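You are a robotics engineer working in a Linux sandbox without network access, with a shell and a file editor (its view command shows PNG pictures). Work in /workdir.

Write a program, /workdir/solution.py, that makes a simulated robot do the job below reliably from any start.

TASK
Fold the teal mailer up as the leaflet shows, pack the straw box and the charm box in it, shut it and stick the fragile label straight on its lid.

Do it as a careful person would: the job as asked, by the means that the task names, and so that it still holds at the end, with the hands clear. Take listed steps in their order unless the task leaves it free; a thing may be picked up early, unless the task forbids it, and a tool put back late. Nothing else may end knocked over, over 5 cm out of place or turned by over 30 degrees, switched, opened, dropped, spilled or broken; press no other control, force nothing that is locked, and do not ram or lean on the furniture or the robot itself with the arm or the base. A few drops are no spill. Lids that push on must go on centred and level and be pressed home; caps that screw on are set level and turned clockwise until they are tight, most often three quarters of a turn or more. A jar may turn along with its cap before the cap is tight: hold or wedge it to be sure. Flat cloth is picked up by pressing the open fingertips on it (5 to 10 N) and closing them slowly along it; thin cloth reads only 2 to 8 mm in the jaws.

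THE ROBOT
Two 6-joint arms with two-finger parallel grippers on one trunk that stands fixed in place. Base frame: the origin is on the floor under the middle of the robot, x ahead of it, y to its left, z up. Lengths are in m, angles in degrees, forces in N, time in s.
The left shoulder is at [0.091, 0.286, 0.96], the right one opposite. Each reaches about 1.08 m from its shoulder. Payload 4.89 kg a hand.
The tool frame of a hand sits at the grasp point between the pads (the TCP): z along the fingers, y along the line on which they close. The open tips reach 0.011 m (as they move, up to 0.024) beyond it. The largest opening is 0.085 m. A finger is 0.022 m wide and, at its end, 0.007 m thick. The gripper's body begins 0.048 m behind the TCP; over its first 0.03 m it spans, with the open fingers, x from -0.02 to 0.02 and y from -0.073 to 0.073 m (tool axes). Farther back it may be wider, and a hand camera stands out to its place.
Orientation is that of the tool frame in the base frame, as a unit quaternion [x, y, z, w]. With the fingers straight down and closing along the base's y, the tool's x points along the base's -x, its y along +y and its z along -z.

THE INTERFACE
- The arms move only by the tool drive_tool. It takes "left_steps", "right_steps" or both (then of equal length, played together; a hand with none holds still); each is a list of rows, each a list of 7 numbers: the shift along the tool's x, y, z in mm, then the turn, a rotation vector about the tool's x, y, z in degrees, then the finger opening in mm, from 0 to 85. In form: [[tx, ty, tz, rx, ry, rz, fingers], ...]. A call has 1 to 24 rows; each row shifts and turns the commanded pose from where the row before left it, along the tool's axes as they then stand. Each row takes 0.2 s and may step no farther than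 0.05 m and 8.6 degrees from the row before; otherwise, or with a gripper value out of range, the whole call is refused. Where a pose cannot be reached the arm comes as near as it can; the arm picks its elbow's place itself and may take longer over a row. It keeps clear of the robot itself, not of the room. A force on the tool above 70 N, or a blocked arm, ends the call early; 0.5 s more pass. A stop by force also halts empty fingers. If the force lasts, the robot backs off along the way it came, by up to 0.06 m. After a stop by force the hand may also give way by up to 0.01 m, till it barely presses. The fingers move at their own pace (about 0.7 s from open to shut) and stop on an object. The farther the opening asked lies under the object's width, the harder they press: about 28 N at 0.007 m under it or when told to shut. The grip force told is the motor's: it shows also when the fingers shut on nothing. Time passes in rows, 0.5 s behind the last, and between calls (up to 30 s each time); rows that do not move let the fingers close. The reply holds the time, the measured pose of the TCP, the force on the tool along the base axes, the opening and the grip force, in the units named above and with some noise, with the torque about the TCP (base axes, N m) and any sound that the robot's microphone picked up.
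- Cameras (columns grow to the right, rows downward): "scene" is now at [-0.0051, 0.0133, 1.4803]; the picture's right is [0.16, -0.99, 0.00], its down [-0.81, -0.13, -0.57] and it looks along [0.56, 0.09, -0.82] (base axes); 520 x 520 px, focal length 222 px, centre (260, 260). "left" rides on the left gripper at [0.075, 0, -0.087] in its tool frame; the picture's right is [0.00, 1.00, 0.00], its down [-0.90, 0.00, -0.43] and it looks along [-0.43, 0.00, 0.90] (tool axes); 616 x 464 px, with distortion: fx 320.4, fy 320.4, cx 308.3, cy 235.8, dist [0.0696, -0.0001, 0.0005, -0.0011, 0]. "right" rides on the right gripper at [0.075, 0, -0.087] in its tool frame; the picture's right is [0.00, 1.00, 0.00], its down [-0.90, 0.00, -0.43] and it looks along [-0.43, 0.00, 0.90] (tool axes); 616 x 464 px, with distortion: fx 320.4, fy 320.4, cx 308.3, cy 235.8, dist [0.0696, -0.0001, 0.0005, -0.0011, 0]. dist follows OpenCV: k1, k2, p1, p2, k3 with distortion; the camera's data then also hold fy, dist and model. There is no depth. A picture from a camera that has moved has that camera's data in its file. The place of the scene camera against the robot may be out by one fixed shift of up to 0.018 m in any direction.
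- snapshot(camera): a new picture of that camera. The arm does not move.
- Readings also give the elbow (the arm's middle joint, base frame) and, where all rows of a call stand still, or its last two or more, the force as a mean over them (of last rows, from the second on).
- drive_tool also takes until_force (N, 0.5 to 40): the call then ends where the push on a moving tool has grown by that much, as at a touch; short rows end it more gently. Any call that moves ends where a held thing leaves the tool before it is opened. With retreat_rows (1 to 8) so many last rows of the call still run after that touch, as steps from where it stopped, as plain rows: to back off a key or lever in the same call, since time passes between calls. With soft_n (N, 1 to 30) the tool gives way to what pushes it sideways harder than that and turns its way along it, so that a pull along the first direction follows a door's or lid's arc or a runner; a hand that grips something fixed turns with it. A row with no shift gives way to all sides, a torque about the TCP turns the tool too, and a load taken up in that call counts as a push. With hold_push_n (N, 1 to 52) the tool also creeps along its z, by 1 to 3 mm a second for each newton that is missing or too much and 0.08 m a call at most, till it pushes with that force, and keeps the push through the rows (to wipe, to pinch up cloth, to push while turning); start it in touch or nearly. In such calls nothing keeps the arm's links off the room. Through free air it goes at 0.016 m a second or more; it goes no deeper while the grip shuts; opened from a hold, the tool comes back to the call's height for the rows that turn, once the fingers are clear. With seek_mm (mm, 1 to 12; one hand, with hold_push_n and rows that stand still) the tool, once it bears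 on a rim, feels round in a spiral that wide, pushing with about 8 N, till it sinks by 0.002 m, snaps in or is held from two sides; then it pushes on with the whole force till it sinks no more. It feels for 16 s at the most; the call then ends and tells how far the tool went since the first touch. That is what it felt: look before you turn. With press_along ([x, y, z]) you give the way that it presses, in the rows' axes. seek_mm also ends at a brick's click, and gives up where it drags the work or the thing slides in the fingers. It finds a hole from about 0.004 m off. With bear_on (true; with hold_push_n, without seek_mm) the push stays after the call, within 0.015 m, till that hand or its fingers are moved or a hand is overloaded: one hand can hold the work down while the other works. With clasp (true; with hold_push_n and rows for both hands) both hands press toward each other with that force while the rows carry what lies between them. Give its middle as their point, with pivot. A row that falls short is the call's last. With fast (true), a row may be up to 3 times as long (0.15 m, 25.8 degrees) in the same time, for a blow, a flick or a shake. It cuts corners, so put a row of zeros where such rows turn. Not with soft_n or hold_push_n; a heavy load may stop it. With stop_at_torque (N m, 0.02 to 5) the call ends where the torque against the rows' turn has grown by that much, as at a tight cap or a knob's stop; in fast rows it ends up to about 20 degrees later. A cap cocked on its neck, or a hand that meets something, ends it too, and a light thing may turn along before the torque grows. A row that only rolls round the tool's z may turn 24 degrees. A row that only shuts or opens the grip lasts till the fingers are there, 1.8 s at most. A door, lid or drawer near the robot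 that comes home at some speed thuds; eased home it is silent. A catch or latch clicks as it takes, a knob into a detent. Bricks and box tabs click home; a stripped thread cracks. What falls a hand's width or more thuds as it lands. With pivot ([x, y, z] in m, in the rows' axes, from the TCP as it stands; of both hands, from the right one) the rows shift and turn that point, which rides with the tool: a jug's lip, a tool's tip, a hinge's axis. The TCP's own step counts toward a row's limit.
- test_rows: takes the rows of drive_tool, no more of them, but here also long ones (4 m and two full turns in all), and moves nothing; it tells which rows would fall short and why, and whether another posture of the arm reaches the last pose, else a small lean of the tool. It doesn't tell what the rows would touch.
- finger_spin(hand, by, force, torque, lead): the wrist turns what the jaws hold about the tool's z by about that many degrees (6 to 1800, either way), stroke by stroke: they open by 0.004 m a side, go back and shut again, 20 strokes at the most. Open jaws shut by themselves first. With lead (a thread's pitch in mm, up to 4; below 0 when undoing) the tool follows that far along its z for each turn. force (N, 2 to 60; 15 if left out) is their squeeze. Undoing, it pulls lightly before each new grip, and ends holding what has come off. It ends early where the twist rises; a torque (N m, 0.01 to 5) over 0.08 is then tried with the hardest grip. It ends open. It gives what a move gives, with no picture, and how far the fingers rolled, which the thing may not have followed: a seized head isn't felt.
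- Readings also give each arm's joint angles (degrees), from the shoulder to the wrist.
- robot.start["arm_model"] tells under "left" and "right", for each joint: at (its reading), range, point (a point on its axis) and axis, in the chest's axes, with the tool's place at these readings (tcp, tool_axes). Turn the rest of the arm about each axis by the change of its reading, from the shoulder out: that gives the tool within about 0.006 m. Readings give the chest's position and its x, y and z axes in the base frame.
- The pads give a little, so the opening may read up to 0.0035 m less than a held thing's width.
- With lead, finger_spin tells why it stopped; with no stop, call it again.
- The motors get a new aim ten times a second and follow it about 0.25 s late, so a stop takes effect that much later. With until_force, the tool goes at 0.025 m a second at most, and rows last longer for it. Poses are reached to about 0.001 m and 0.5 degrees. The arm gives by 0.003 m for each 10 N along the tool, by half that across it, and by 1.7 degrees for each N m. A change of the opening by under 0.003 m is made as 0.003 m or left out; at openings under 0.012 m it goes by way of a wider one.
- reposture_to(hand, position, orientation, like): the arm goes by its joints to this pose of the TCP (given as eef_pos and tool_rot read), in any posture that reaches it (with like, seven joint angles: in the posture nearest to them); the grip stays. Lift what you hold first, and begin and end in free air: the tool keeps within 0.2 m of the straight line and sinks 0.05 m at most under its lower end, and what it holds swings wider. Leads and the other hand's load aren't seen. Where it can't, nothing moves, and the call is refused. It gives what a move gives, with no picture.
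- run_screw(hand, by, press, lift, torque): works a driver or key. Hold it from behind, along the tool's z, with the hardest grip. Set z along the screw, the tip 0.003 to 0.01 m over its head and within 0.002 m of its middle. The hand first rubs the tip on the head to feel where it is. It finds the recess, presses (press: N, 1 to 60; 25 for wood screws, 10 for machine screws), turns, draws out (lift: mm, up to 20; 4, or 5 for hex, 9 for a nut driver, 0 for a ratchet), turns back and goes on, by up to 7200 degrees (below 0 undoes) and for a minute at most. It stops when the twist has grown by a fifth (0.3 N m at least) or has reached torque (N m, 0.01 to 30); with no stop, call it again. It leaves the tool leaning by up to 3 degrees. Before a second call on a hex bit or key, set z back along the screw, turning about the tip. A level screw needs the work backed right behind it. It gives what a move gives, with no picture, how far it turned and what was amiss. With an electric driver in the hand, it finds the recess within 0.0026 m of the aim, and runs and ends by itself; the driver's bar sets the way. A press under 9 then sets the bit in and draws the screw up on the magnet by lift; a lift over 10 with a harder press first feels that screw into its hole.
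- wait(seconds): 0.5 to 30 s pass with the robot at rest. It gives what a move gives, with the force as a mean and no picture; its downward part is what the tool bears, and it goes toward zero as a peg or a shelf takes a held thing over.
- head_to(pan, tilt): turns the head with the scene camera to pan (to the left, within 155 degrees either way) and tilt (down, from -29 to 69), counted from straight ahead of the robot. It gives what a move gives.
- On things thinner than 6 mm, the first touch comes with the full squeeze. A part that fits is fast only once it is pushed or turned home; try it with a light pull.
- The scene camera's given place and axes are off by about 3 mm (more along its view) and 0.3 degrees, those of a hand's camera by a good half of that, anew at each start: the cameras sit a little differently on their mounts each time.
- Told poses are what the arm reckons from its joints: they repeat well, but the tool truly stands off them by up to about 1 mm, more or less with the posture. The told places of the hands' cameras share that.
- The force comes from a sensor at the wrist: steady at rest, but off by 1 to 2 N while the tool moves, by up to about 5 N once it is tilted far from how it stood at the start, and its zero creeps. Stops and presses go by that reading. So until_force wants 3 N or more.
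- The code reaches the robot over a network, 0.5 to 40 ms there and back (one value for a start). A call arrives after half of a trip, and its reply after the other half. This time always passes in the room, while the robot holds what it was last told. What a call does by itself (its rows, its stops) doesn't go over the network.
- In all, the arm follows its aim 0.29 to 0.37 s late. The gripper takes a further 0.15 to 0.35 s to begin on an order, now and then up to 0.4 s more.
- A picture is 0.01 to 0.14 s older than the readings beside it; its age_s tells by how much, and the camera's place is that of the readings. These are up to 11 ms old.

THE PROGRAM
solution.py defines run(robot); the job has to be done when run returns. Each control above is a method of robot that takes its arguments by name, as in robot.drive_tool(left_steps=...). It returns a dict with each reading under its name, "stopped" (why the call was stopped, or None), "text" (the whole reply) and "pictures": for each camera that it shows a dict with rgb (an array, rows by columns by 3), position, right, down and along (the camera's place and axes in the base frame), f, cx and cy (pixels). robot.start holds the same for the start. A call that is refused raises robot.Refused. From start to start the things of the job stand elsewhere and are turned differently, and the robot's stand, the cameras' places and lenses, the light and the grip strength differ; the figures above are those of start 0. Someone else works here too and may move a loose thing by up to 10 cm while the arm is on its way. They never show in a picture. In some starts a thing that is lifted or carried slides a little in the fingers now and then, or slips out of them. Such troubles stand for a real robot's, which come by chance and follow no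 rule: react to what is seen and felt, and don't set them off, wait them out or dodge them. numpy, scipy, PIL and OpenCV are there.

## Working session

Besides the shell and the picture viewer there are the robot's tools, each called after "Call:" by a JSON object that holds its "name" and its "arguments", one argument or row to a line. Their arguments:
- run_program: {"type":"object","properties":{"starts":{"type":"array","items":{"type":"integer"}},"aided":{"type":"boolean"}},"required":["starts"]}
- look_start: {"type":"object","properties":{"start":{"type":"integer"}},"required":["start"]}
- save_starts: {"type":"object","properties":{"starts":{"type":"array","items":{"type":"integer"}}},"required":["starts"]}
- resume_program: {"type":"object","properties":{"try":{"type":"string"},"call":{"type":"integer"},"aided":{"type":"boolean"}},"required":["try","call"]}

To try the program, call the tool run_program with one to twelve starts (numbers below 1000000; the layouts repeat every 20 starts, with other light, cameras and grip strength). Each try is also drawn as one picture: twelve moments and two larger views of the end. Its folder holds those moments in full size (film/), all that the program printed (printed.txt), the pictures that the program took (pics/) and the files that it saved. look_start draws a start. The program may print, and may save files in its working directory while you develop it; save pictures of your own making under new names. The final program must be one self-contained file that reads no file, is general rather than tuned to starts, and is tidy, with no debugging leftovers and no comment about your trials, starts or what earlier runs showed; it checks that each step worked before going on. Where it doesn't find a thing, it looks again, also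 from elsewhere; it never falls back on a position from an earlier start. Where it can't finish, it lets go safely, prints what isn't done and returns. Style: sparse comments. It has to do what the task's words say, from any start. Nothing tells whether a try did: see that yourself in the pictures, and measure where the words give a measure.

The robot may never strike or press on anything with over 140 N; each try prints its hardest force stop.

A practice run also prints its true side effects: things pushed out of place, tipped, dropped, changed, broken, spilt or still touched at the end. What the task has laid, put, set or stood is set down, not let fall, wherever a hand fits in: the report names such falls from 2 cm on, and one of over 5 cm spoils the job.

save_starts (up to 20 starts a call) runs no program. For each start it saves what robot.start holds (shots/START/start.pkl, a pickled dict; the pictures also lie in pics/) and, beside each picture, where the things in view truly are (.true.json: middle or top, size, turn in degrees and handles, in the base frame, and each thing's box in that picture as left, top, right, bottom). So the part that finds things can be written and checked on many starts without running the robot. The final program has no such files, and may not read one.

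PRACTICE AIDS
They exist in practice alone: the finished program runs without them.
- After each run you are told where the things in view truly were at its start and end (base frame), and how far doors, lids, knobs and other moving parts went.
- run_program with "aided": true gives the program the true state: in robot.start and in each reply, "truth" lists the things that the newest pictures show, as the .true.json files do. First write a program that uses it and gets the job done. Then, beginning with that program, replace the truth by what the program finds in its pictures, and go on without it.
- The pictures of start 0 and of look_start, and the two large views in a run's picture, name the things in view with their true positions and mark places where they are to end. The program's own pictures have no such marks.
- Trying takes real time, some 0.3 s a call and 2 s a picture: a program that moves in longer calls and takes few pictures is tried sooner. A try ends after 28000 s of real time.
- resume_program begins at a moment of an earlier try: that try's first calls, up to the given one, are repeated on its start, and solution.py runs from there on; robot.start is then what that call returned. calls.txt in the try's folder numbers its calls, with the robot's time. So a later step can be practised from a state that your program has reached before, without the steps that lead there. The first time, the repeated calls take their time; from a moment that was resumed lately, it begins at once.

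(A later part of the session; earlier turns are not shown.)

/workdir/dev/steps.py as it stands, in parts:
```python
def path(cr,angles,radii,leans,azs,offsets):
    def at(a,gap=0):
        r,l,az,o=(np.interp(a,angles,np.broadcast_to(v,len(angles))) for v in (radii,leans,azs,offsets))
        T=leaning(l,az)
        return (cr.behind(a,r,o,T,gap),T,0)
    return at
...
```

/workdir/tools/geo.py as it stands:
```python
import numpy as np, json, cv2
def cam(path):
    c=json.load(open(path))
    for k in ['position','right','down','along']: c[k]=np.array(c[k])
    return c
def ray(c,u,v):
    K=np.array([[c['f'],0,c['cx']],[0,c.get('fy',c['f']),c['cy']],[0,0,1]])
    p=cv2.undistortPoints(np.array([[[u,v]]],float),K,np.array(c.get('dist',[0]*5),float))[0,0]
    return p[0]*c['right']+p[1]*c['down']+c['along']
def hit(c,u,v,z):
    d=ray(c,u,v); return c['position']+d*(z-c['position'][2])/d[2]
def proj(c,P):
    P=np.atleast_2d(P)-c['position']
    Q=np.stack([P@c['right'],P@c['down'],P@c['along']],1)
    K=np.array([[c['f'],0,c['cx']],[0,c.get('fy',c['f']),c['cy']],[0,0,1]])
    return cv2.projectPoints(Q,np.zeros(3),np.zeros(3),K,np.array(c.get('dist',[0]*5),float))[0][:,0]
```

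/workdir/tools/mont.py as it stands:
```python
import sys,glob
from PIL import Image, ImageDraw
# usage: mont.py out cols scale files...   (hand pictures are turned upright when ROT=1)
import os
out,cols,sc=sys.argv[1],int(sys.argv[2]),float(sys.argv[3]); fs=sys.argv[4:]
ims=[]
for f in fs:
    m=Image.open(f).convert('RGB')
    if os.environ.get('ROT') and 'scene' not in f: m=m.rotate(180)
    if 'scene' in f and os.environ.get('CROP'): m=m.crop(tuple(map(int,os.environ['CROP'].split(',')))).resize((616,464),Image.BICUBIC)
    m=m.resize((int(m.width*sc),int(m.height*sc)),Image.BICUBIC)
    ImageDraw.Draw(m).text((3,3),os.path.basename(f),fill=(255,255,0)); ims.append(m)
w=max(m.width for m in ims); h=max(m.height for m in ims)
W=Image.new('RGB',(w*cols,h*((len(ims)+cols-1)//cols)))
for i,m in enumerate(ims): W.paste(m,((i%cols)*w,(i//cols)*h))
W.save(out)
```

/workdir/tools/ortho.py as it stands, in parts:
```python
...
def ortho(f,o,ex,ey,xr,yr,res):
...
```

Call:
{"name": "resume_program", "arguments": {
  "try": "054_start10",
  "call": 304,
  "aided": true
}}

```text
start 10: the program ran to its end; ended at 581 s after 23 calls; force stops 0; side effects: none; picture: runs/055_start10/film.png
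truly, at the start (base frame, m): teal mailer middle [0.615, 0.034, 0.741], turned -86.0 degrees; straw box middle [0.575, 0.396, 0.749], turned -69.0 degrees; teal mailer inside top [0.619, 0.034, 0.743], turned -86.0 degrees; charm box middle [0.681, 0.387, 0.75], turned -96.0 degrees; fragile label middle [0.612, -0.296, 0.815], turned -103.0 degrees; teal mailer right front ear middle [0.528, -0.108, 0.741], turned to -0.0 degrees (shut 90.0, open 0.0); teal mailer right wall top middle [0.629, -0.142, 0.741], turned to 0.0 degrees (shut 90.0, open 0.0); teal mailer right outer wall middle [0.626, -0.107, 0.741], turned to 0.0 degrees (shut 90.0, open 0.0); teal mailer right inner wall middle [0.631, -0.178, 0.741], turned to 0.0 degrees (shut 90.0, open 0.0); label feeder middle [0.649, -0.305, 0.777], turned -103.0 degrees; teal mailer front wall middle [0.517, 0.026, 0.741], turned to 0.0 degrees (shut 90.0, open 0.0); teal mailer right back ear middle [0.723, -0.093, 0.741], turned to 0.0 degrees (shut 90.0, open 0.0); teal mailer left front ear middle [0.507, 0.161, 0.741], turned to -0.0 degrees (shut 90.0, open 0.0); teal mailer left inner wall middle [0.599, 0.246, 0.741], turned to 0.0 degrees (shut 90.0, open 0.0); teal mailer left wall top middle [0.602, 0.21, 0.741], turned to 0.0 degrees (shut 90.0, open 0.0); teal mailer left outer wall middle [0.604, 0.175, 0.741], turned to 0.0 degrees (shut 90.0, open 0.0)
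truly, at the end (base frame, m): fragile label middle [0.526, -0.003, 0.807], turned -90.0 degrees; teal mailer left wall top middle [0.529, 0.123, 0.807], turned to 80.1 degrees (shut 90.0, open 0.0); teal mailer lid middle [0.526, 0.017, 0.804], turned to 91.2 degrees (shut 90.0, open 0.0); teal mailer left lid wing middle [0.529, 0.111, 0.78], turned to 97.4 degrees (shut 90.0, open 0.0); teal mailer left inner wall middle [0.529, 0.119, 0.776], turned to 99.1 degrees (shut 90.0, open 0.0); teal mailer left outer wall middle [0.529, 0.126, 0.774], turned to 89.7 degrees (shut 90.0, open 0.0); teal mailer right wall top middle [0.522, -0.088, 0.806], turned to 91.1 degrees (shut 90.0, open 0.0); teal mailer back wall middle [0.591, 0.015, 0.774], turned to 90.8 degrees (shut 90.0, open 0.0); teal mailer tuck flap middle [0.462, 0.019, 0.773], turned to 88.4 degrees (shut 90.0, open 0.0); teal mailer front wall middle [0.459, 0.02, 0.774], turned to 89.5 degrees (shut 90.0, open 0.0); teal mailer right outer wall middle [0.522, -0.091, 0.774], turned to 89.6 degrees (shut 90.0, open 0.0); teal mailer right inner wall middle [0.522, -0.084, 0.774], turned to 88.3 degrees (shut 90.0, open 0.0); teal mailer right lid wing middle [0.523, -0.076, 0.78], turned to 97.7 degrees (shut 90.0, open 0.0); label feeder middle [0.649, -0.305, 0.777], turned -103.0 degrees
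truly, parts that move: teal mailer right front ear turns from 90 (shut) to 0 (open) degrees: -0 at the start, -0 to 89.6 on the way, 89.6 at the end; teal mailer right wall top turns from 90 (shut) to 0 (open) degrees: 0 at the start, 0 to 91.1 on the way, 91.1 at the end; teal mailer right outer wall turns from 90 (shut) to 0 (open) degrees: 0 at the start, 0 to 89.6 on the way, 89.6 at the end; teal mailer right inner wall turns from 90 (shut) to 0 (open) degrees: 0 at the start, 0 to 88.3 on the way, 88.3 at the end; teal mailer front wall turns from 90 (shut) to 0 (open) degrees: 0 at the start, 0 to 89.5 on the way, 89.5 at the end; teal mailer right back ear turns from 90 (shut) to 0 (open) degrees: 0 at the start, 0 to 0 on the way, 0 at the end; teal mailer left front ear turns from 90 (shut) to 0 (open) degrees: -0 at the start, -0 to -0 on the way, -0 at the end; teal mailer left inner wall turns from 90 (shut) to 0 (open) degrees: 0 at the start, 0 to 99.1 on the way, 99.1 at the end
#2 above | l[-70  -1 190] F[-0.4  0.4  0.1] w61 r[ 33 -36 124] F[-1.4  4.4  4.3] w0 | [527, 23, 741] -92 t0 bw=91 fw=90 liw=99 llw=97 low=90 lwt=80 l=91 riw=88 row=90 rwt=91 tf=88
above [ 13.   -1.2 100. ] {'size': [0.09, 0.09, 0.0], 'yaw': -90.0, 'tilt': 39, 'foot_top_z': [0.807, 0.872]} [-1.4  4.4  4.3] [-0.4  0.4  0.1] 0.4
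t40 [10.9  0.7 94. ] {'size': [0.09, 0.09, 0.0], 'yaw': -91.0, 'tilt': 35, 'foot_top_z': [0.807, 0.861]} [-1.4  3.9  4.3] [-0.3  0.3 -0.1] 0.4
t30 [14.9  0.9 89. ] {'size': [0.09, 0.09, 0.0], 'yaw': -92.0, 'tilt': 30, 'foot_top_z': [0.806, 0.852]} [-2.3  4.   4.3] [-0.   0.4  0.1] 0.4
t20 [17.9  1.  84. ] {'size': [0.09, 0.09, 0.0], 'yaw': -92.0, 'tilt': 24, 'foot_top_z': [0.804, 0.844]} [-1.6  3.8  3.8] [-0.5  0.5  0. ] 0.4
t10 [17.9  1.  79. ] {'size': [0.09, 0.09, 0.0], 'yaw': -91.0, 'tilt': 17, 'foot_top_z': [0.804, 0.834]} [-1.7  4.1  4.3] [-0.1  0.4 -0.1] 0.4
t0 [17.9  1.  74. ] {'size': [0.09, 0.09, 0.0], 'yaw': -91.0, 'tilt': 2, 'foot_top_z': [0.804, 0.824]} [-0.9  4.   4.4] [ 0.1  0.5 -0.1] 0.4
#16 pressed | l[ 5  0 70] F[ 0.6 -0.6  3.6] w0 r[ 47 -36  73] F[-0.9  4.5  2.8] w0 | [527, 23, 741] -92 t0 bw=91 fw=90 liw=99 low=90 lwt=80 l=90 rfe=90 riw=88 rlw=98 row=90 rwt=91 tf=89
pressed [17.9  1.  74. ] {'size': [0.09, 0.09, 0.0], 'yaw': -91.0, 'tilt': 1, 'foot_top_z': [0.805, 0.823]} [-0.9  4.5  2.8] [ 0.6 -0.6  3.6] 0.4
opened [19.9  1.  75. ] {'size': [0.09, 0.09, 0.0], 'yaw': -91.0, 'tilt': 2, 'foot_top_z': [0.804, 0.825]} [-2.4  3.7  7.3] [-0.4 -0.8  2.3] 9.6
#21 out | l[ 5  0 70] F[-0.8 -0.5  2.7] w0 r[ 91 -36  99] F[-1.9  4.   3.6] w10 | [525, 17, 741] -92 t0 bw=91 fw=90 liw=99 llw=97 low=90 lwt=80 l=91 rfe=90 riw=88 rlw=98 row=90 rwt=91 tf=88
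out [26.   0.2 67. ] {'size': [0.09, 0.09, 0.0], 'yaw': -90.0, 'tilt': 2, 'foot_top_z': [0.804, 0.809]} [-1.9  4.   3.6] [-0.8 -0.5  2.7] 10.0
#23 clear | l[-70   0 190] F[-0.2 -0.   0.8] w0 r[250 -39 171] F[-0.2  0.3 -0.2] w0 | [525, 17, 741] -92 t0 bw=91 fw=90 liw=99 llw=97 low=90 lwt=80 l=91 rfe=90 riw=88 rlw=98 row=90 rwt=91 tf=88
clear [26.   0.2 67. ] {'size': [0.09, 0.09, 0.0], 'yaw': -90.0, 'tilt': 2, 'foot_top_z': [0.804, 0.809]} [-0.2  0.3 -0.2] [-0.2 -0.   0.8] 0.0
```

```bash
cd /workdir; ls runs/055*/pics | grep png | tail -14; CROP=150,150,370,316 python3 tools/mont.py view/a.png 3 0.7 $(ls runs/055*/pics/*.png | sort -V | tail -9)
```

```text
371_scene.png
373_left.png
375_left.png
377_left.png
379_left.png
381_left.png
383_left.png
386_left.png
387_right.png
389_right.png
391_left.png
392_right.png
394_left.png
```

View /workdir/view/a.png

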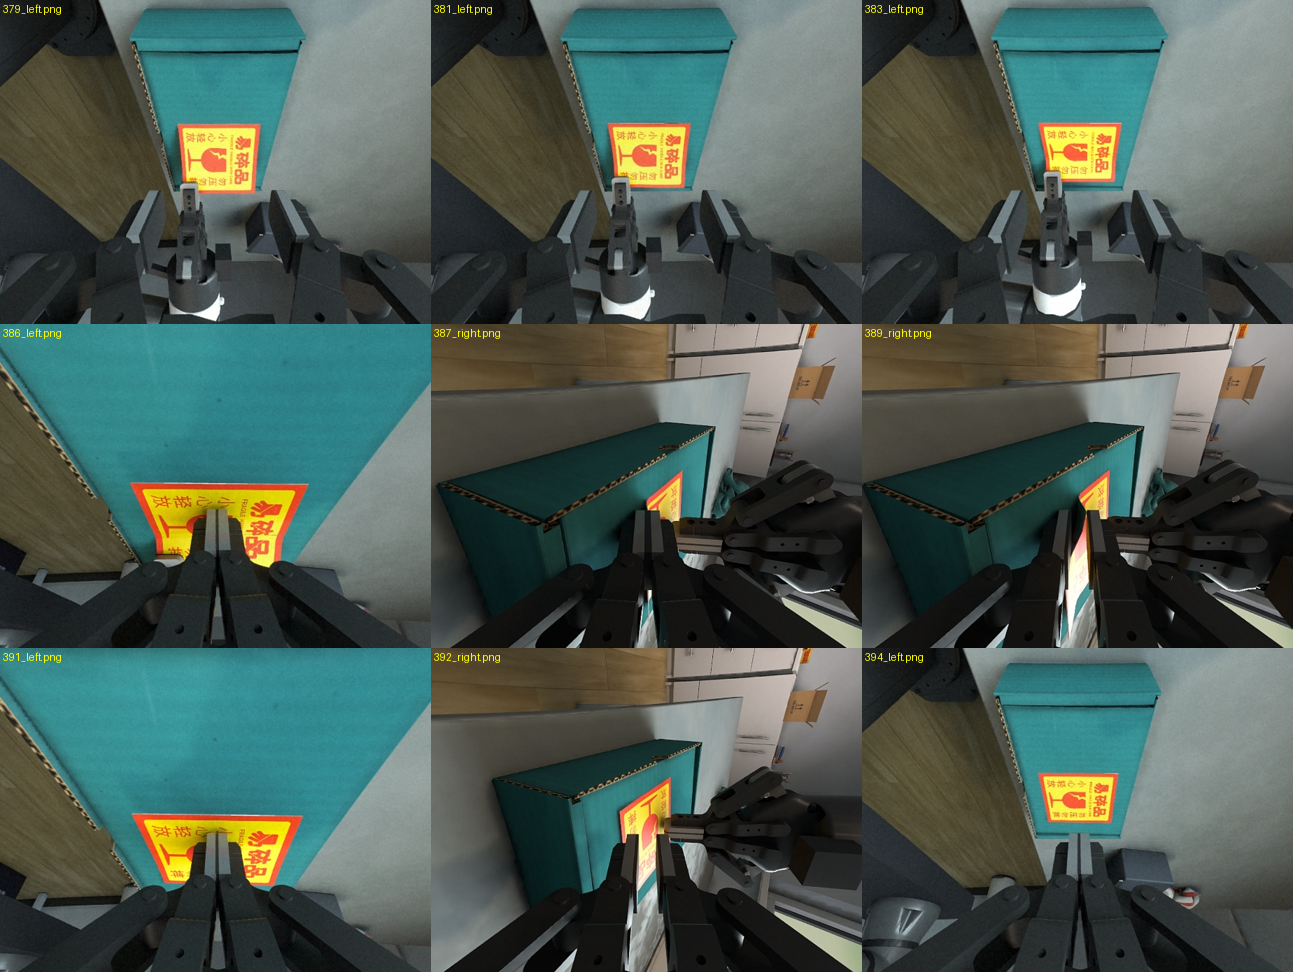

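```bash
cd /workdir
cat > tools/over.py <<'E'
import sys; sys.path.insert(0,'tools')
from ortho import *
ims=[]
for s in range(20):
    im=ortho(f'shots/{s}/pics/000_scene.png',np.array([0,0,0.74]),np.array([0,-1.,0]),np.array([1.,0,0]),(-0.75,0.75),(0.3,1.2),0.004)
    cv2.putText(im,str(s),(3,15),0,0.6,(255,255,0),2); ims.append(im)
W=np.vstack([np.hstack(ims[i:i+4]) for i in range(0,20,4)])
Image.fromarray(W).save('view/a.png')
E
python3 tools/over.py; python3 - <<'E'
import json
for s in range(20):
    T={}
    for c in ('scene','left','right'):
        for t in json.load(open(f'shots/{s}/pics/000_{c}.true.json'))['things']: T[t['name']]=t
    print(s,*[(n[:5],[round(1000*v) for v in T[n]['centre']],round(T[n]['yaw']),[round(1000*v) for v in T[n]['size']] if s in (0,19) or n=='teal mailer' else '') for n in ('teal mailer','straw box','charm box','fragile label') if n in T])
E
```

```text
0 ('teal ', [733, 76, 741], -67, [216, 133, 3]) ('straw', [725, 464, 749], -110, [150, 45, 18]) ('charm', [823, 427, 750], -103, [70, 50, 20]) ('fragi', [782, -246, 815], -106, [90, 90, 0])
1 ('teal ', [563, 28, 741], -76, [216, 133, 3]) ('straw', [581, 426, 749], -95, '') ('charm', [663, 394, 750], -95, '') ('fragi', [637, -301, 815], -88, '')
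2 ('teal ', [711, 32, 741], -53, [216, 133, 3]) ('straw', [717, 426, 749], -75, '') ('charm', [816, 376, 750], -94, '') ('fragi', [786, -310, 815], -91, '')
3 ('teal ', [591, 1, 741], -119, [216, 133, 3]) ('straw', [566, 287, 749], -103, '') ('charm', [653, 298, 750], -100, '') ('fragi', [638, -398, 815], -97, '')
4 ('teal ', [634, 23, 741], -63, [216, 133, 3]) ('straw', [635, 314, 749], -94, '') ('charm', [715, 318, 750], -95, '') ('fragi', [678, -409, 815], -104, '')
5 ('teal ', [706, 31, 741], -64, [216, 133, 3]) ('straw', [680, 402, 749], -81, '') ('charm', [793, 376, 750], -118, '') ('fragi', [747, -333, 815], -86, '')
6 ('teal ', [547, -10, 741], -60, [216, 133, 3]) ('straw', [523, 354, 749], -92, '') ('charm', [628, 352, 750], -81, '') ('fragi', [578, -358, 815], -76, '')
7 ('teal ', [768, -139, 741], -23, [216, 133, 3]) ('straw', [660, 310, 749], -90, '') ('charm', [770, 290, 750], -90, '') ('fragi', [722, -410, 815], -90, '')
8 ('teal ', [696, -21, 741], -52, [216, 133, 3]) ('straw', [665, 379, 749], -69, '') ('charm', [787, 348, 750], -104, '') ('fragi', [724, -361, 815], -66, '')
9 ('teal ', [671, 25, 741], -83, [216, 133, 3]) ('straw', [688, 370, 749], -77, '') ('charm', [789, 320, 750], -86, '') ('fragi', [742, -390, 815], -83, '')
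10 ('teal ', [615, 34, 741], -86, [216, 133, 3]) ('straw', [575, 396, 749], -69, '') ('charm', [681, 387, 750], -96, '') ('fragi', [612, -296, 815], -103, '')
11 ('teal ', [559, -88, 741], -92, [216, 133, 3]) ('straw', [583, 241, 749], -104, '') ('charm', [674, 220, 750], -96, '') ('fragi', [596, -451, 815], -75, '')
12 ('teal ', [573, -19, 741], -99, [216, 133, 3]) ('straw', [635, 299, 749], -102, '') ('charm', [740, 297, 750], -88, '') ('fragi', [673, -436, 815], -77, '')
13 ('teal ', [644, -22, 741], -159, [216, 133, 3]) ('straw', [623, 331, 749], -102, '') ('charm', [733, 280, 750], -75, '') ('fragi', [693, -417, 815], -81, '')
14 ('teal ', [705, -138, 741], -112, [216, 133, 3]) ('straw', [660, 268, 749], -96, '') ('charm', [789, 211, 750], -66, '') ('fragi', [695, -460, 815], -101, '')
15 ('teal ', [664, -10, 741], -97, [216, 133, 3]) ('straw', [663, 371, 749], -106, '') ('charm', [761, 339, 750], -115, '') ('fragi', [707, -349, 815], -88, '')
16 ('teal ', [697, -58, 741], -110, [216, 133, 3]) ('straw', [688, 284, 749], -93, '') ('charm', [760, 261, 750], -96, '') ('fragi', [714, -431, 815], -93, '')
17 ('teal ', [769, -3, 741], -23, [216, 133, 3]) ('straw', [727, 433, 749], -87, '') ('charm', [849, 391, 750], -115, '') ('fragi', [756, -328, 815], -83, '')
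18 ('teal ', [670, -127, 741], -109, [216, 133, 3]) ('straw', [665, 253, 749], -73, '') ('charm', [771, 263, 750], -84, '') ('fragi', [726, -495, 815], -64, '')
19 ('teal ', [719, -37, 741], -127, [216, 133, 3]) ('straw', [637, 347, 749], -74, [150, 45, 18]) ('charm', [744, 370, 750], -95, [70, 50, 20]) ('fragi', [692, -360, 815], -106, [90, 90, 0])
```

View /workdir/view/a.png

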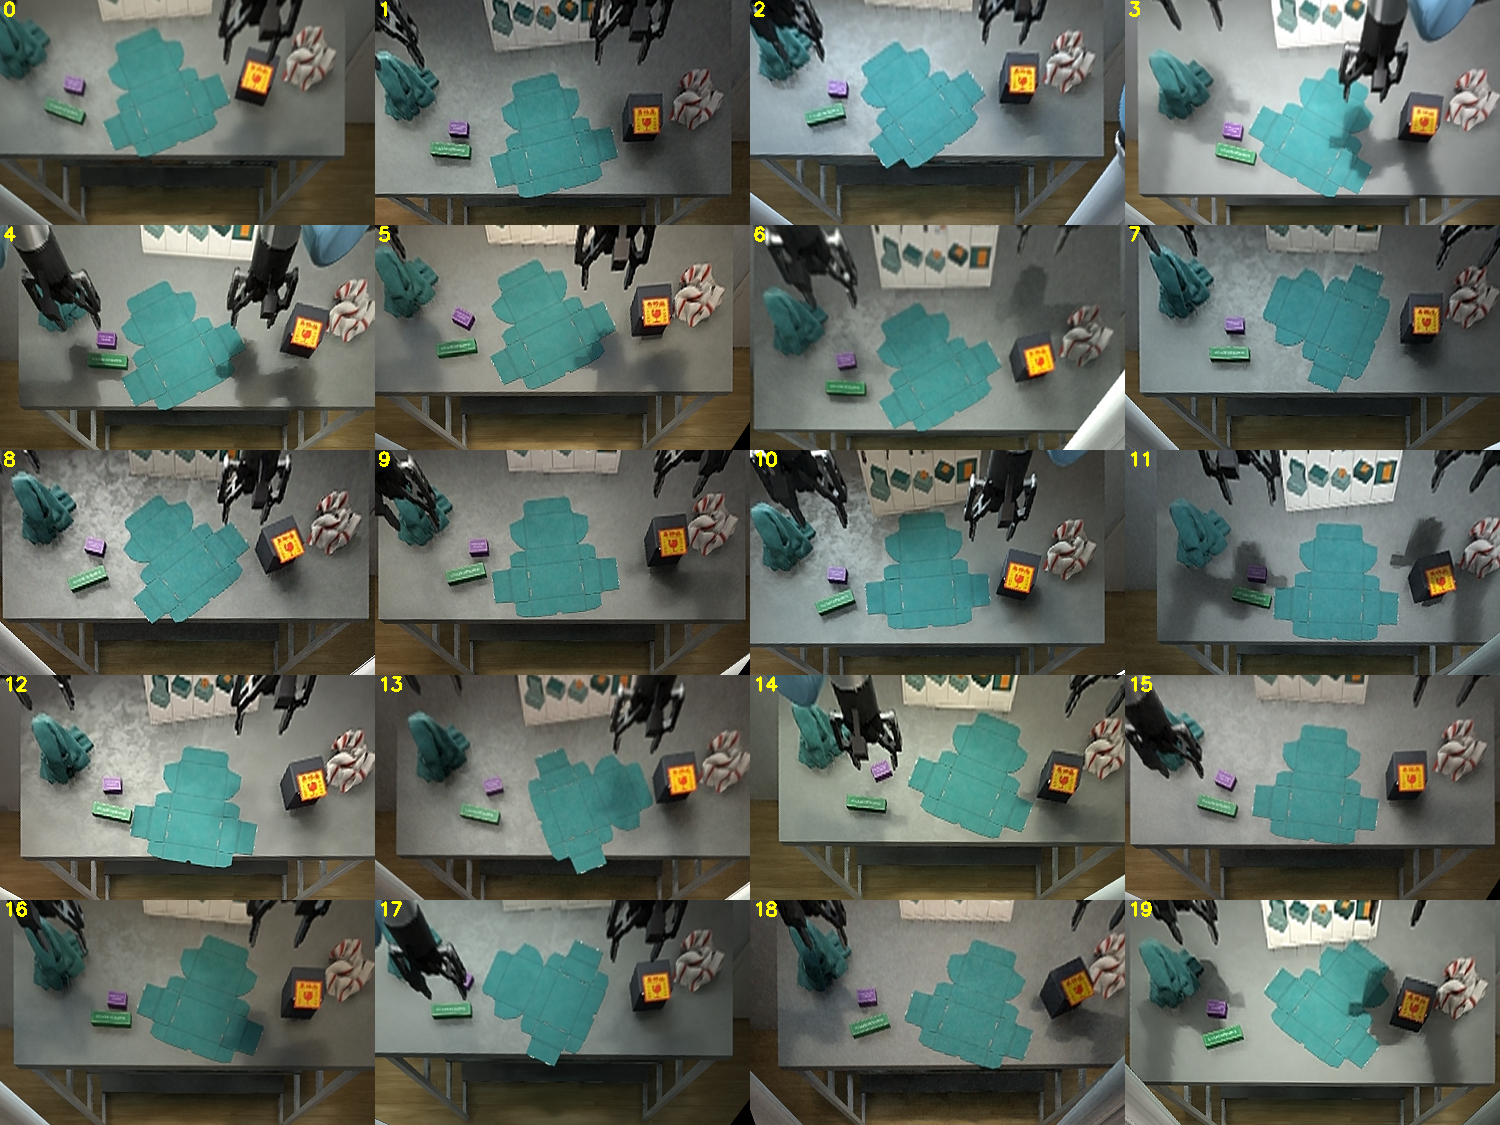

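```bash
cd /workdir; cat > /tmp/col.py <<'E'
import sys; sys.path.insert(0,'tools')
from ortho import *
import collections
R=collections.defaultdict(list)
for s in range(20):
  for cn in ('scene','left','right'):
    f=f'shots/{s}/pics/000_{cn}.png'; c=cam(f.replace('.png','.json')); im=np.array(Image.open(f).convert('RGB')).astype('f4')
    hsv=cv2.cvtColor(im/255,cv2.COLOR_RGB2HSV)
    for t in json.load(open(f.replace('.png','.true.json')))['things']:
        if t['name'] in ('teal mailer','straw box','charm box','fragile label'):
            l,tp,r,b=[int(v) for v in t['box']]
            h=hsv[max(tp,0):b+1,max(l,0):r+1].reshape(-1,3); p=im[max(tp,0):b+1,max(l,0):r+1].reshape(-1,3)
            m=(h[:,1]>0.3)&(h[:,2]>0.15)
            if m.sum()<20: continue
            R[t['name']].append((s,cn[0],*np.percentile(h[m,0],[10,50,90]),*np.percentile(h[m,1],[10,50,90]),np.median(h[m,2]),*np.median(p[m],0)))
np.set_printoptions(suppress=True,precision=2,linewidth=200)
for k,v in R.items():
    A=np.array([x[2:] for x in v]); print(k,len(A)); print('  min',A.min(0)); print('  med',np.median(A,0)); print('  max',A.max(0))
E
python3 /tmp/col.py; ls runs/055*/pics | head -5; cat runs/055*/pics/394_left.json; python3 - <<'E'
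import pickle
d=pickle.load(open('/workdir/shots/3/start.pkl','rb')); print(d.keys()); print({k:(v if k!='rgb' else v.shape) for k,v in d['pictures']['left'].items()}); print({k:(v if k!='rgb' else v.shape) for k,v in d['pictures']['scene'].items()})
for s in range(20):
    d=pickle.load(open(f'/workdir/shots/{s}/start.pkl','rb')); print(s,d['left_eef_pos'],d['right_eef_pos'],d['left_tool_rot'],[v for k,v in d.items() if 'head' in k])
E
python3 tools/mont.py view/a.png 4 0.55 shots/{0,3,6,9,12,13,17,18}/pics/000_{left,right}.png
```

```text
371_scene.json
371_scene.png
373_left.json
373_left.png
375_left.json
{"position": [0.5335, 0.2091, 0.9982], "right": [0.9995, -0.0303, -0.0041], "down": [-0.0161, -0.6334, 0.7736], "along": [-0.0262, -0.7732, -0.6336], "f": 320.4, "cx": 308.3, "cy": 235.8, "fy": 320.4, "dist": [0.0696, -0.0001, 0.0005, -0.0011, 0], "model": "radial", "age_s": 0.114}dict_keys(['stopped', 'text', 'clock', 'left_eef_pos', 'left_tool_rot', 'left_ft_force', 'left_moment', 'left_gripper_width', 'left_gripper_force', 'left_joint angles', 'left_elbow', 'right_eef_pos', 'right_tool_rot', 'right_ft_force', 'right_moment', 'right_gripper_width', 'right_gripper_force', 'right_joint angles', 'right_elbow', 'chest position', 'chest axes', 'head pan, tilt', 'pictures', 'arm_model'])
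{'position': array([0.5544, 0.2513, 1.1379]), 'right': array([4.0e-04, 1.0e+00, 2.6e-03]), 'down': array([ 0.9033, -0.0014,  0.4288]), 'along': array([ 0.4288,  0.0022, -0.9033]), 'f': 320.4, 'cx': 308.3, 'cy': 235.8, 'fy': 320.4, 'dist': array([ 0.0696, -0.0001,  0.0005, -0.0011,  0.    ]), 'model': 'radial', 'age_s': 0.042, 'rgb': (464, 616, 3)}
{'position': array([ 1.4000e-03, -2.1000e-03,  1.4868e+00]), 'right': array([-0.0242, -0.9997,  0.    ]), 'down': array([-0.7766,  0.0188, -0.6297]), 'along': array([ 0.6295, -0.0153, -0.7769]), 'f': 232.5, 'cx': 260.0, 'cy': 260.0, 'age_s': 0.044, 'rgb': (520, 520, 3)}
0 [0.6354, 0.4164, 1.0722] [0.544, -0.1349, 1.0531] [0.0, 1.0, 0.0, 0.0] [[9.4, 55.3]]
1 [0.4978, 0.3398, 1.0858] [0.5451, -0.1314, 1.0587] [0.0, 1.0, 0.0, 0.0] [[2.9, 53.1]]
2 [0.6174, 0.3339, 1.0119] [0.6751, -0.1744, 1.0045] [0.0, 1.0, 0.0, 0.0] [[4.0, 45.3]]
3 [0.6304, 0.2506, 1.0512] [0.5426, -0.141, 0.9822] [0.001, 1.0, 0.0, -0.001] [[-1.4, 51.0]]
4 [0.5263, 0.2854, 0.9857] [0.536, -0.163, 0.981] [0.0, 1.0, 0.0, 0.0] [[-4.4, 54.9]]
5 [0.5884, 0.3918, 1.0776] [0.5513, -0.1, 1.0599] [-0.001, 1.0, 0.0, 0.0] [[5.9, 40.3]]
6 [0.5064, 0.24, 1.0473] [0.6983, -0.2558, 1.0026] [0.0, 1.0, 0.0, 0.001] [[-0.4, 52.4]]
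7 [0.6942, 0.3336, 1.01] [0.5745, -0.3307, 1.0767] [-0.001, 1.0, 0.0, 0.0] [[-3.3, 45.5]]
8 [0.6902, 0.4051, 1.0316] [0.5901, -0.1469, 1.0117] [0.001, 1.0, 0.0, 0.0] [[1.3, 43.4]]
9 [0.5395, 0.3399, 1.046] [0.6264, -0.2706, 1.0397] [0.0, 1.0, 0.0, 0.0] [[1.4, 40.2]]
10 [0.5013, 0.2521, 1.0726] [0.5433, -0.1376, 1.0085] [0.0, 1.0, -0.001, -0.001] [[6.1, 53.6]]
11 [0.544, 0.1354, 1.0714] [0.6243, -0.338, 1.035] [-0.001, 1.0, 0.0, 0.0] [[-7.9, 53.0]]
12 [0.5906, 0.2999, 1.08] [0.5384, -0.1564, 1.0769] [0.001, 1.0, -0.001, 0.0] [[-3.1, 51.1]]
13 [0.6307, 0.2835, 1.0692] [0.5751, -0.1778, 1.0051] [-0.001, 1.0, 0.0, 0.0] [[-2.4, 53.3]]
14 [0.5398, 0.1503, 1.0061] [0.5938, -0.3509, 1.0712] [0.0, 1.0, 0.0, 0.0] [[-1.3, 41.1]]
15 [0.5476, 0.3491, 0.9845] [0.5993, -0.2651, 1.086] [0.0, 1.0, 0.0, 0.0] [[2.4, 43.4]]
16 [0.6315, 0.3029, 0.9972] [0.5277, -0.1882, 1.085] [0.0, 1.0, 0.0, 0.0] [[-1.0, 58.6]]
17 [0.5427, 0.3151, 0.9914] [0.5754, -0.158, 1.0524] [0.0, 1.0, 0.0, 0.0] [[4.0, 36.2]]
18 [0.6698, 0.2789, 0.9768] [0.6611, -0.3936, 1.0129] [0.0, 1.0, 0.0, 0.0] [[-12.2, 57.2]]
19 [0.6879, 0.2997, 0.9944] [0.6376, -0.1803, 1.065] [0.0, 1.0, 0.0, 0.0] [[-0.9, 47.7]]Traceback (most recent call last):
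  File "/tmp/col.py", line 11, in <module>
    l,tp,r,b=[int(v) for v in t['box']]
                              ~^^^^^^^
KeyError: 'box'
```

View /workdir/view/a.png

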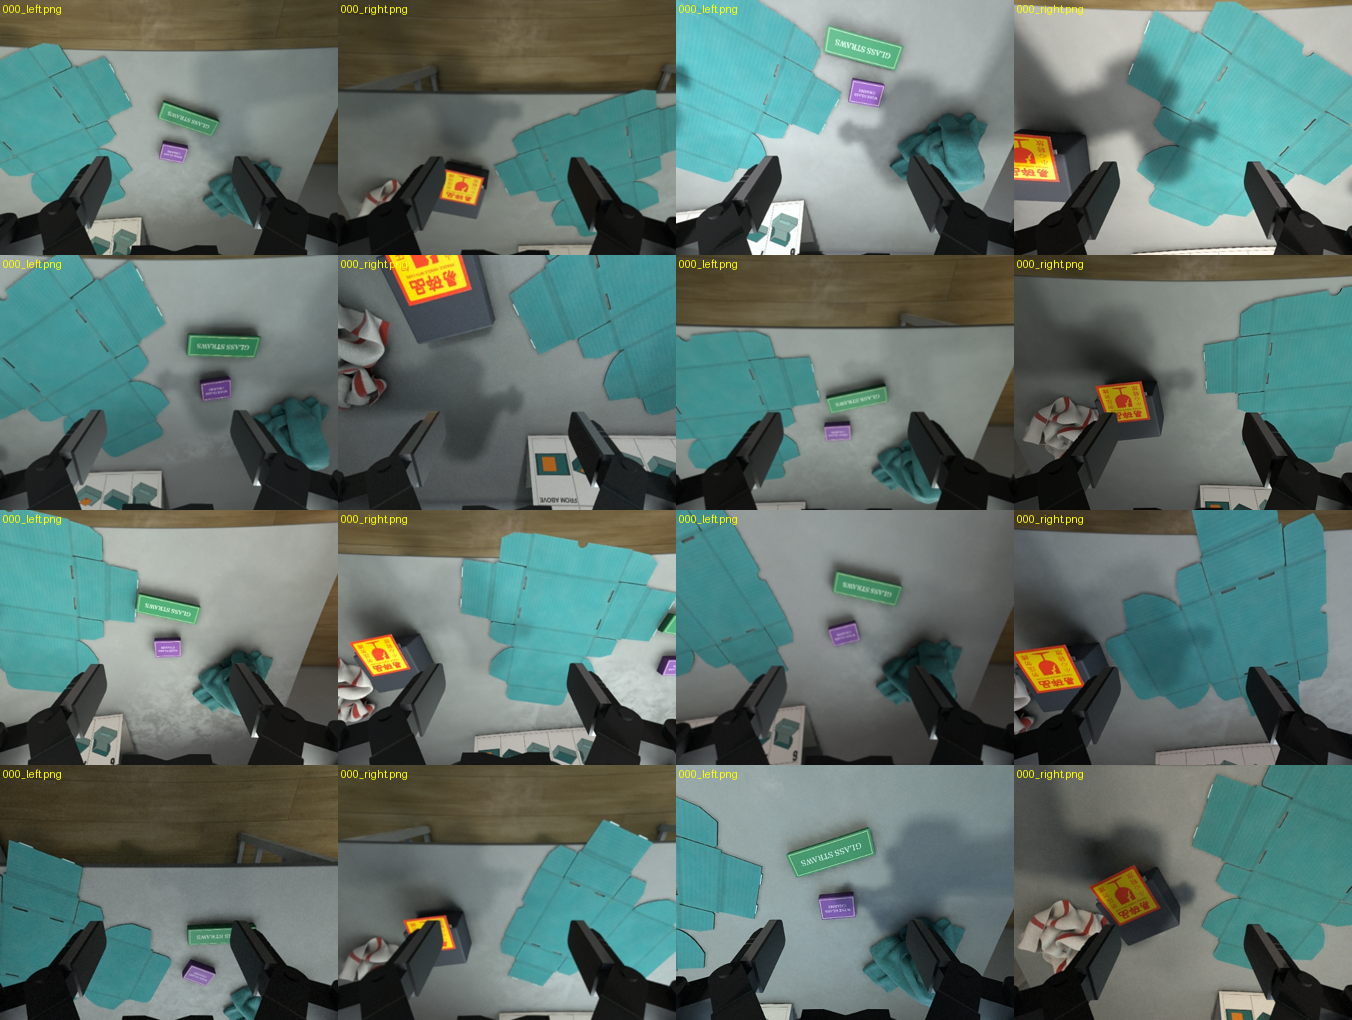

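```bash
cd /workdir; cat > /tmp/col.py <<'E'
import sys; sys.path.insert(0,'tools')
from ortho import *
import collections
R=collections.defaultdict(list)
for s in range(20):
  for cn in ('scene','left','right'):
    f=f'shots/{s}/pics/000_{cn}.png'; c=cam(f.replace('.png','.json')); im=np.array(Image.open(f).convert('RGB')).astype('f4')
    im=cv2.GaussianBlur(im,(0,0),0.8)
    hi,lo=im.max(2),im.min(2); grey=(lo>0.72*hi)&(hi>60)&(hi<240)
    g=np.median(im[grey]/im[grey].mean(1,keepdims=True),0); im/=g.astype('f4'); R['gain'].append((s,cn,*g,grey.mean()))
    hsv=cv2.cvtColor(im/255,cv2.COLOR_RGB2HSV)
    teal=(np.minimum(im[...,1],im[...,2])-im[...,0])/(im[...,1]+10)
    R['grey'].append((s,cn,*np.percentile(teal[grey],[1,50,99])))
    for t in json.load(open(f.replace('.png','.true.json')))['things']:
        if t['name'] in ('teal mailer','straw box','charm box','fragile label') and 'box' in t:
            l,tp,r,b=[int(v) for v in t['box']]
            S=np.s_[max(tp,0):b+1,max(l,0):r+1]
            h=hsv[S].reshape(-1,3); p=im[S].reshape(-1,3)
            m=(h[:,1]>0.25)&(h[:,2]>0.15)
            if m.sum()<20: continue
            R[t['name']].append((s,cn[0],*np.percentile(h[m,0],[10,50,90]),*np.percentile(h[m,1],[10,50,90]),np.median(h[m,2]),*np.percentile(teal[S].ravel()[m],[10,50,90])))
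np.set_printoptions(suppress=True,precision=2,linewidth=200)
for k,v in R.items():
    A=np.array([x[2:] for x in v]); print(k,len(A)); print('  5  ',np.percentile(A,4,axis=0)); print('  med',np.median(A,0)); print('  95 ',np.percentile(A,96,axis=0))
E
python3 /tmp/col.py
```

```text
gain 60
  5   [0.94 1.01 0.93 0.36]
  med [0.98 1.02 0.98 0.51]
  95  [1.04 1.04 1.03 0.66]
grey 60
  5   [-0.26 -0.01  0.07]
  med [-0.16 -0.    0.12]
  95  [-0.09 -0.    0.19]
teal mailer 59
  5   [180.57 181.3  181.96   0.45   0.48   0.5    0.46   0.41   0.45   0.47]
  med [182.62 183.22 183.84   0.47   0.5    0.53   0.58   0.43   0.46   0.48]
  95  [183.73 184.52 185.12   0.49   0.52   0.55   0.73   0.44   0.47   0.49]
straw box 42
  5   [129.81 141.92 144.36   0.26   0.3    0.35   0.35   0.05   0.11   0.13]
  med [136.63 145.1  147.28   0.29   0.41   0.48   0.57   0.08   0.15   0.19]
  95  [144.39 150.56 153.88   0.33   0.5    0.59   0.73   0.13   0.21   0.28]
charm box 43
  5   [265.23 269.79 275.9    0.26   0.29   0.33   0.29  -0.6   -0.47  -0.29]
  med [274.92 277.52 282.89   0.28   0.37   0.46   0.62  -0.42  -0.32  -0.24]
  95  [278.25 280.71 288.3    0.31   0.47   0.53   0.81  -0.26  -0.19  -0.17]
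fragile label 40
  5   [ 6.93 29.78 40.54  0.4   0.7   0.81  0.47 -2.47 -1.26 -1.1 ]
  med [11.29 35.59 48.32  0.61  0.82  0.9   0.82 -1.52 -1.09 -0.83]
  95  [18.55 40.74 54.62  0.74  0.93  0.98  1.   -1.24 -0.86 -0.48]
```

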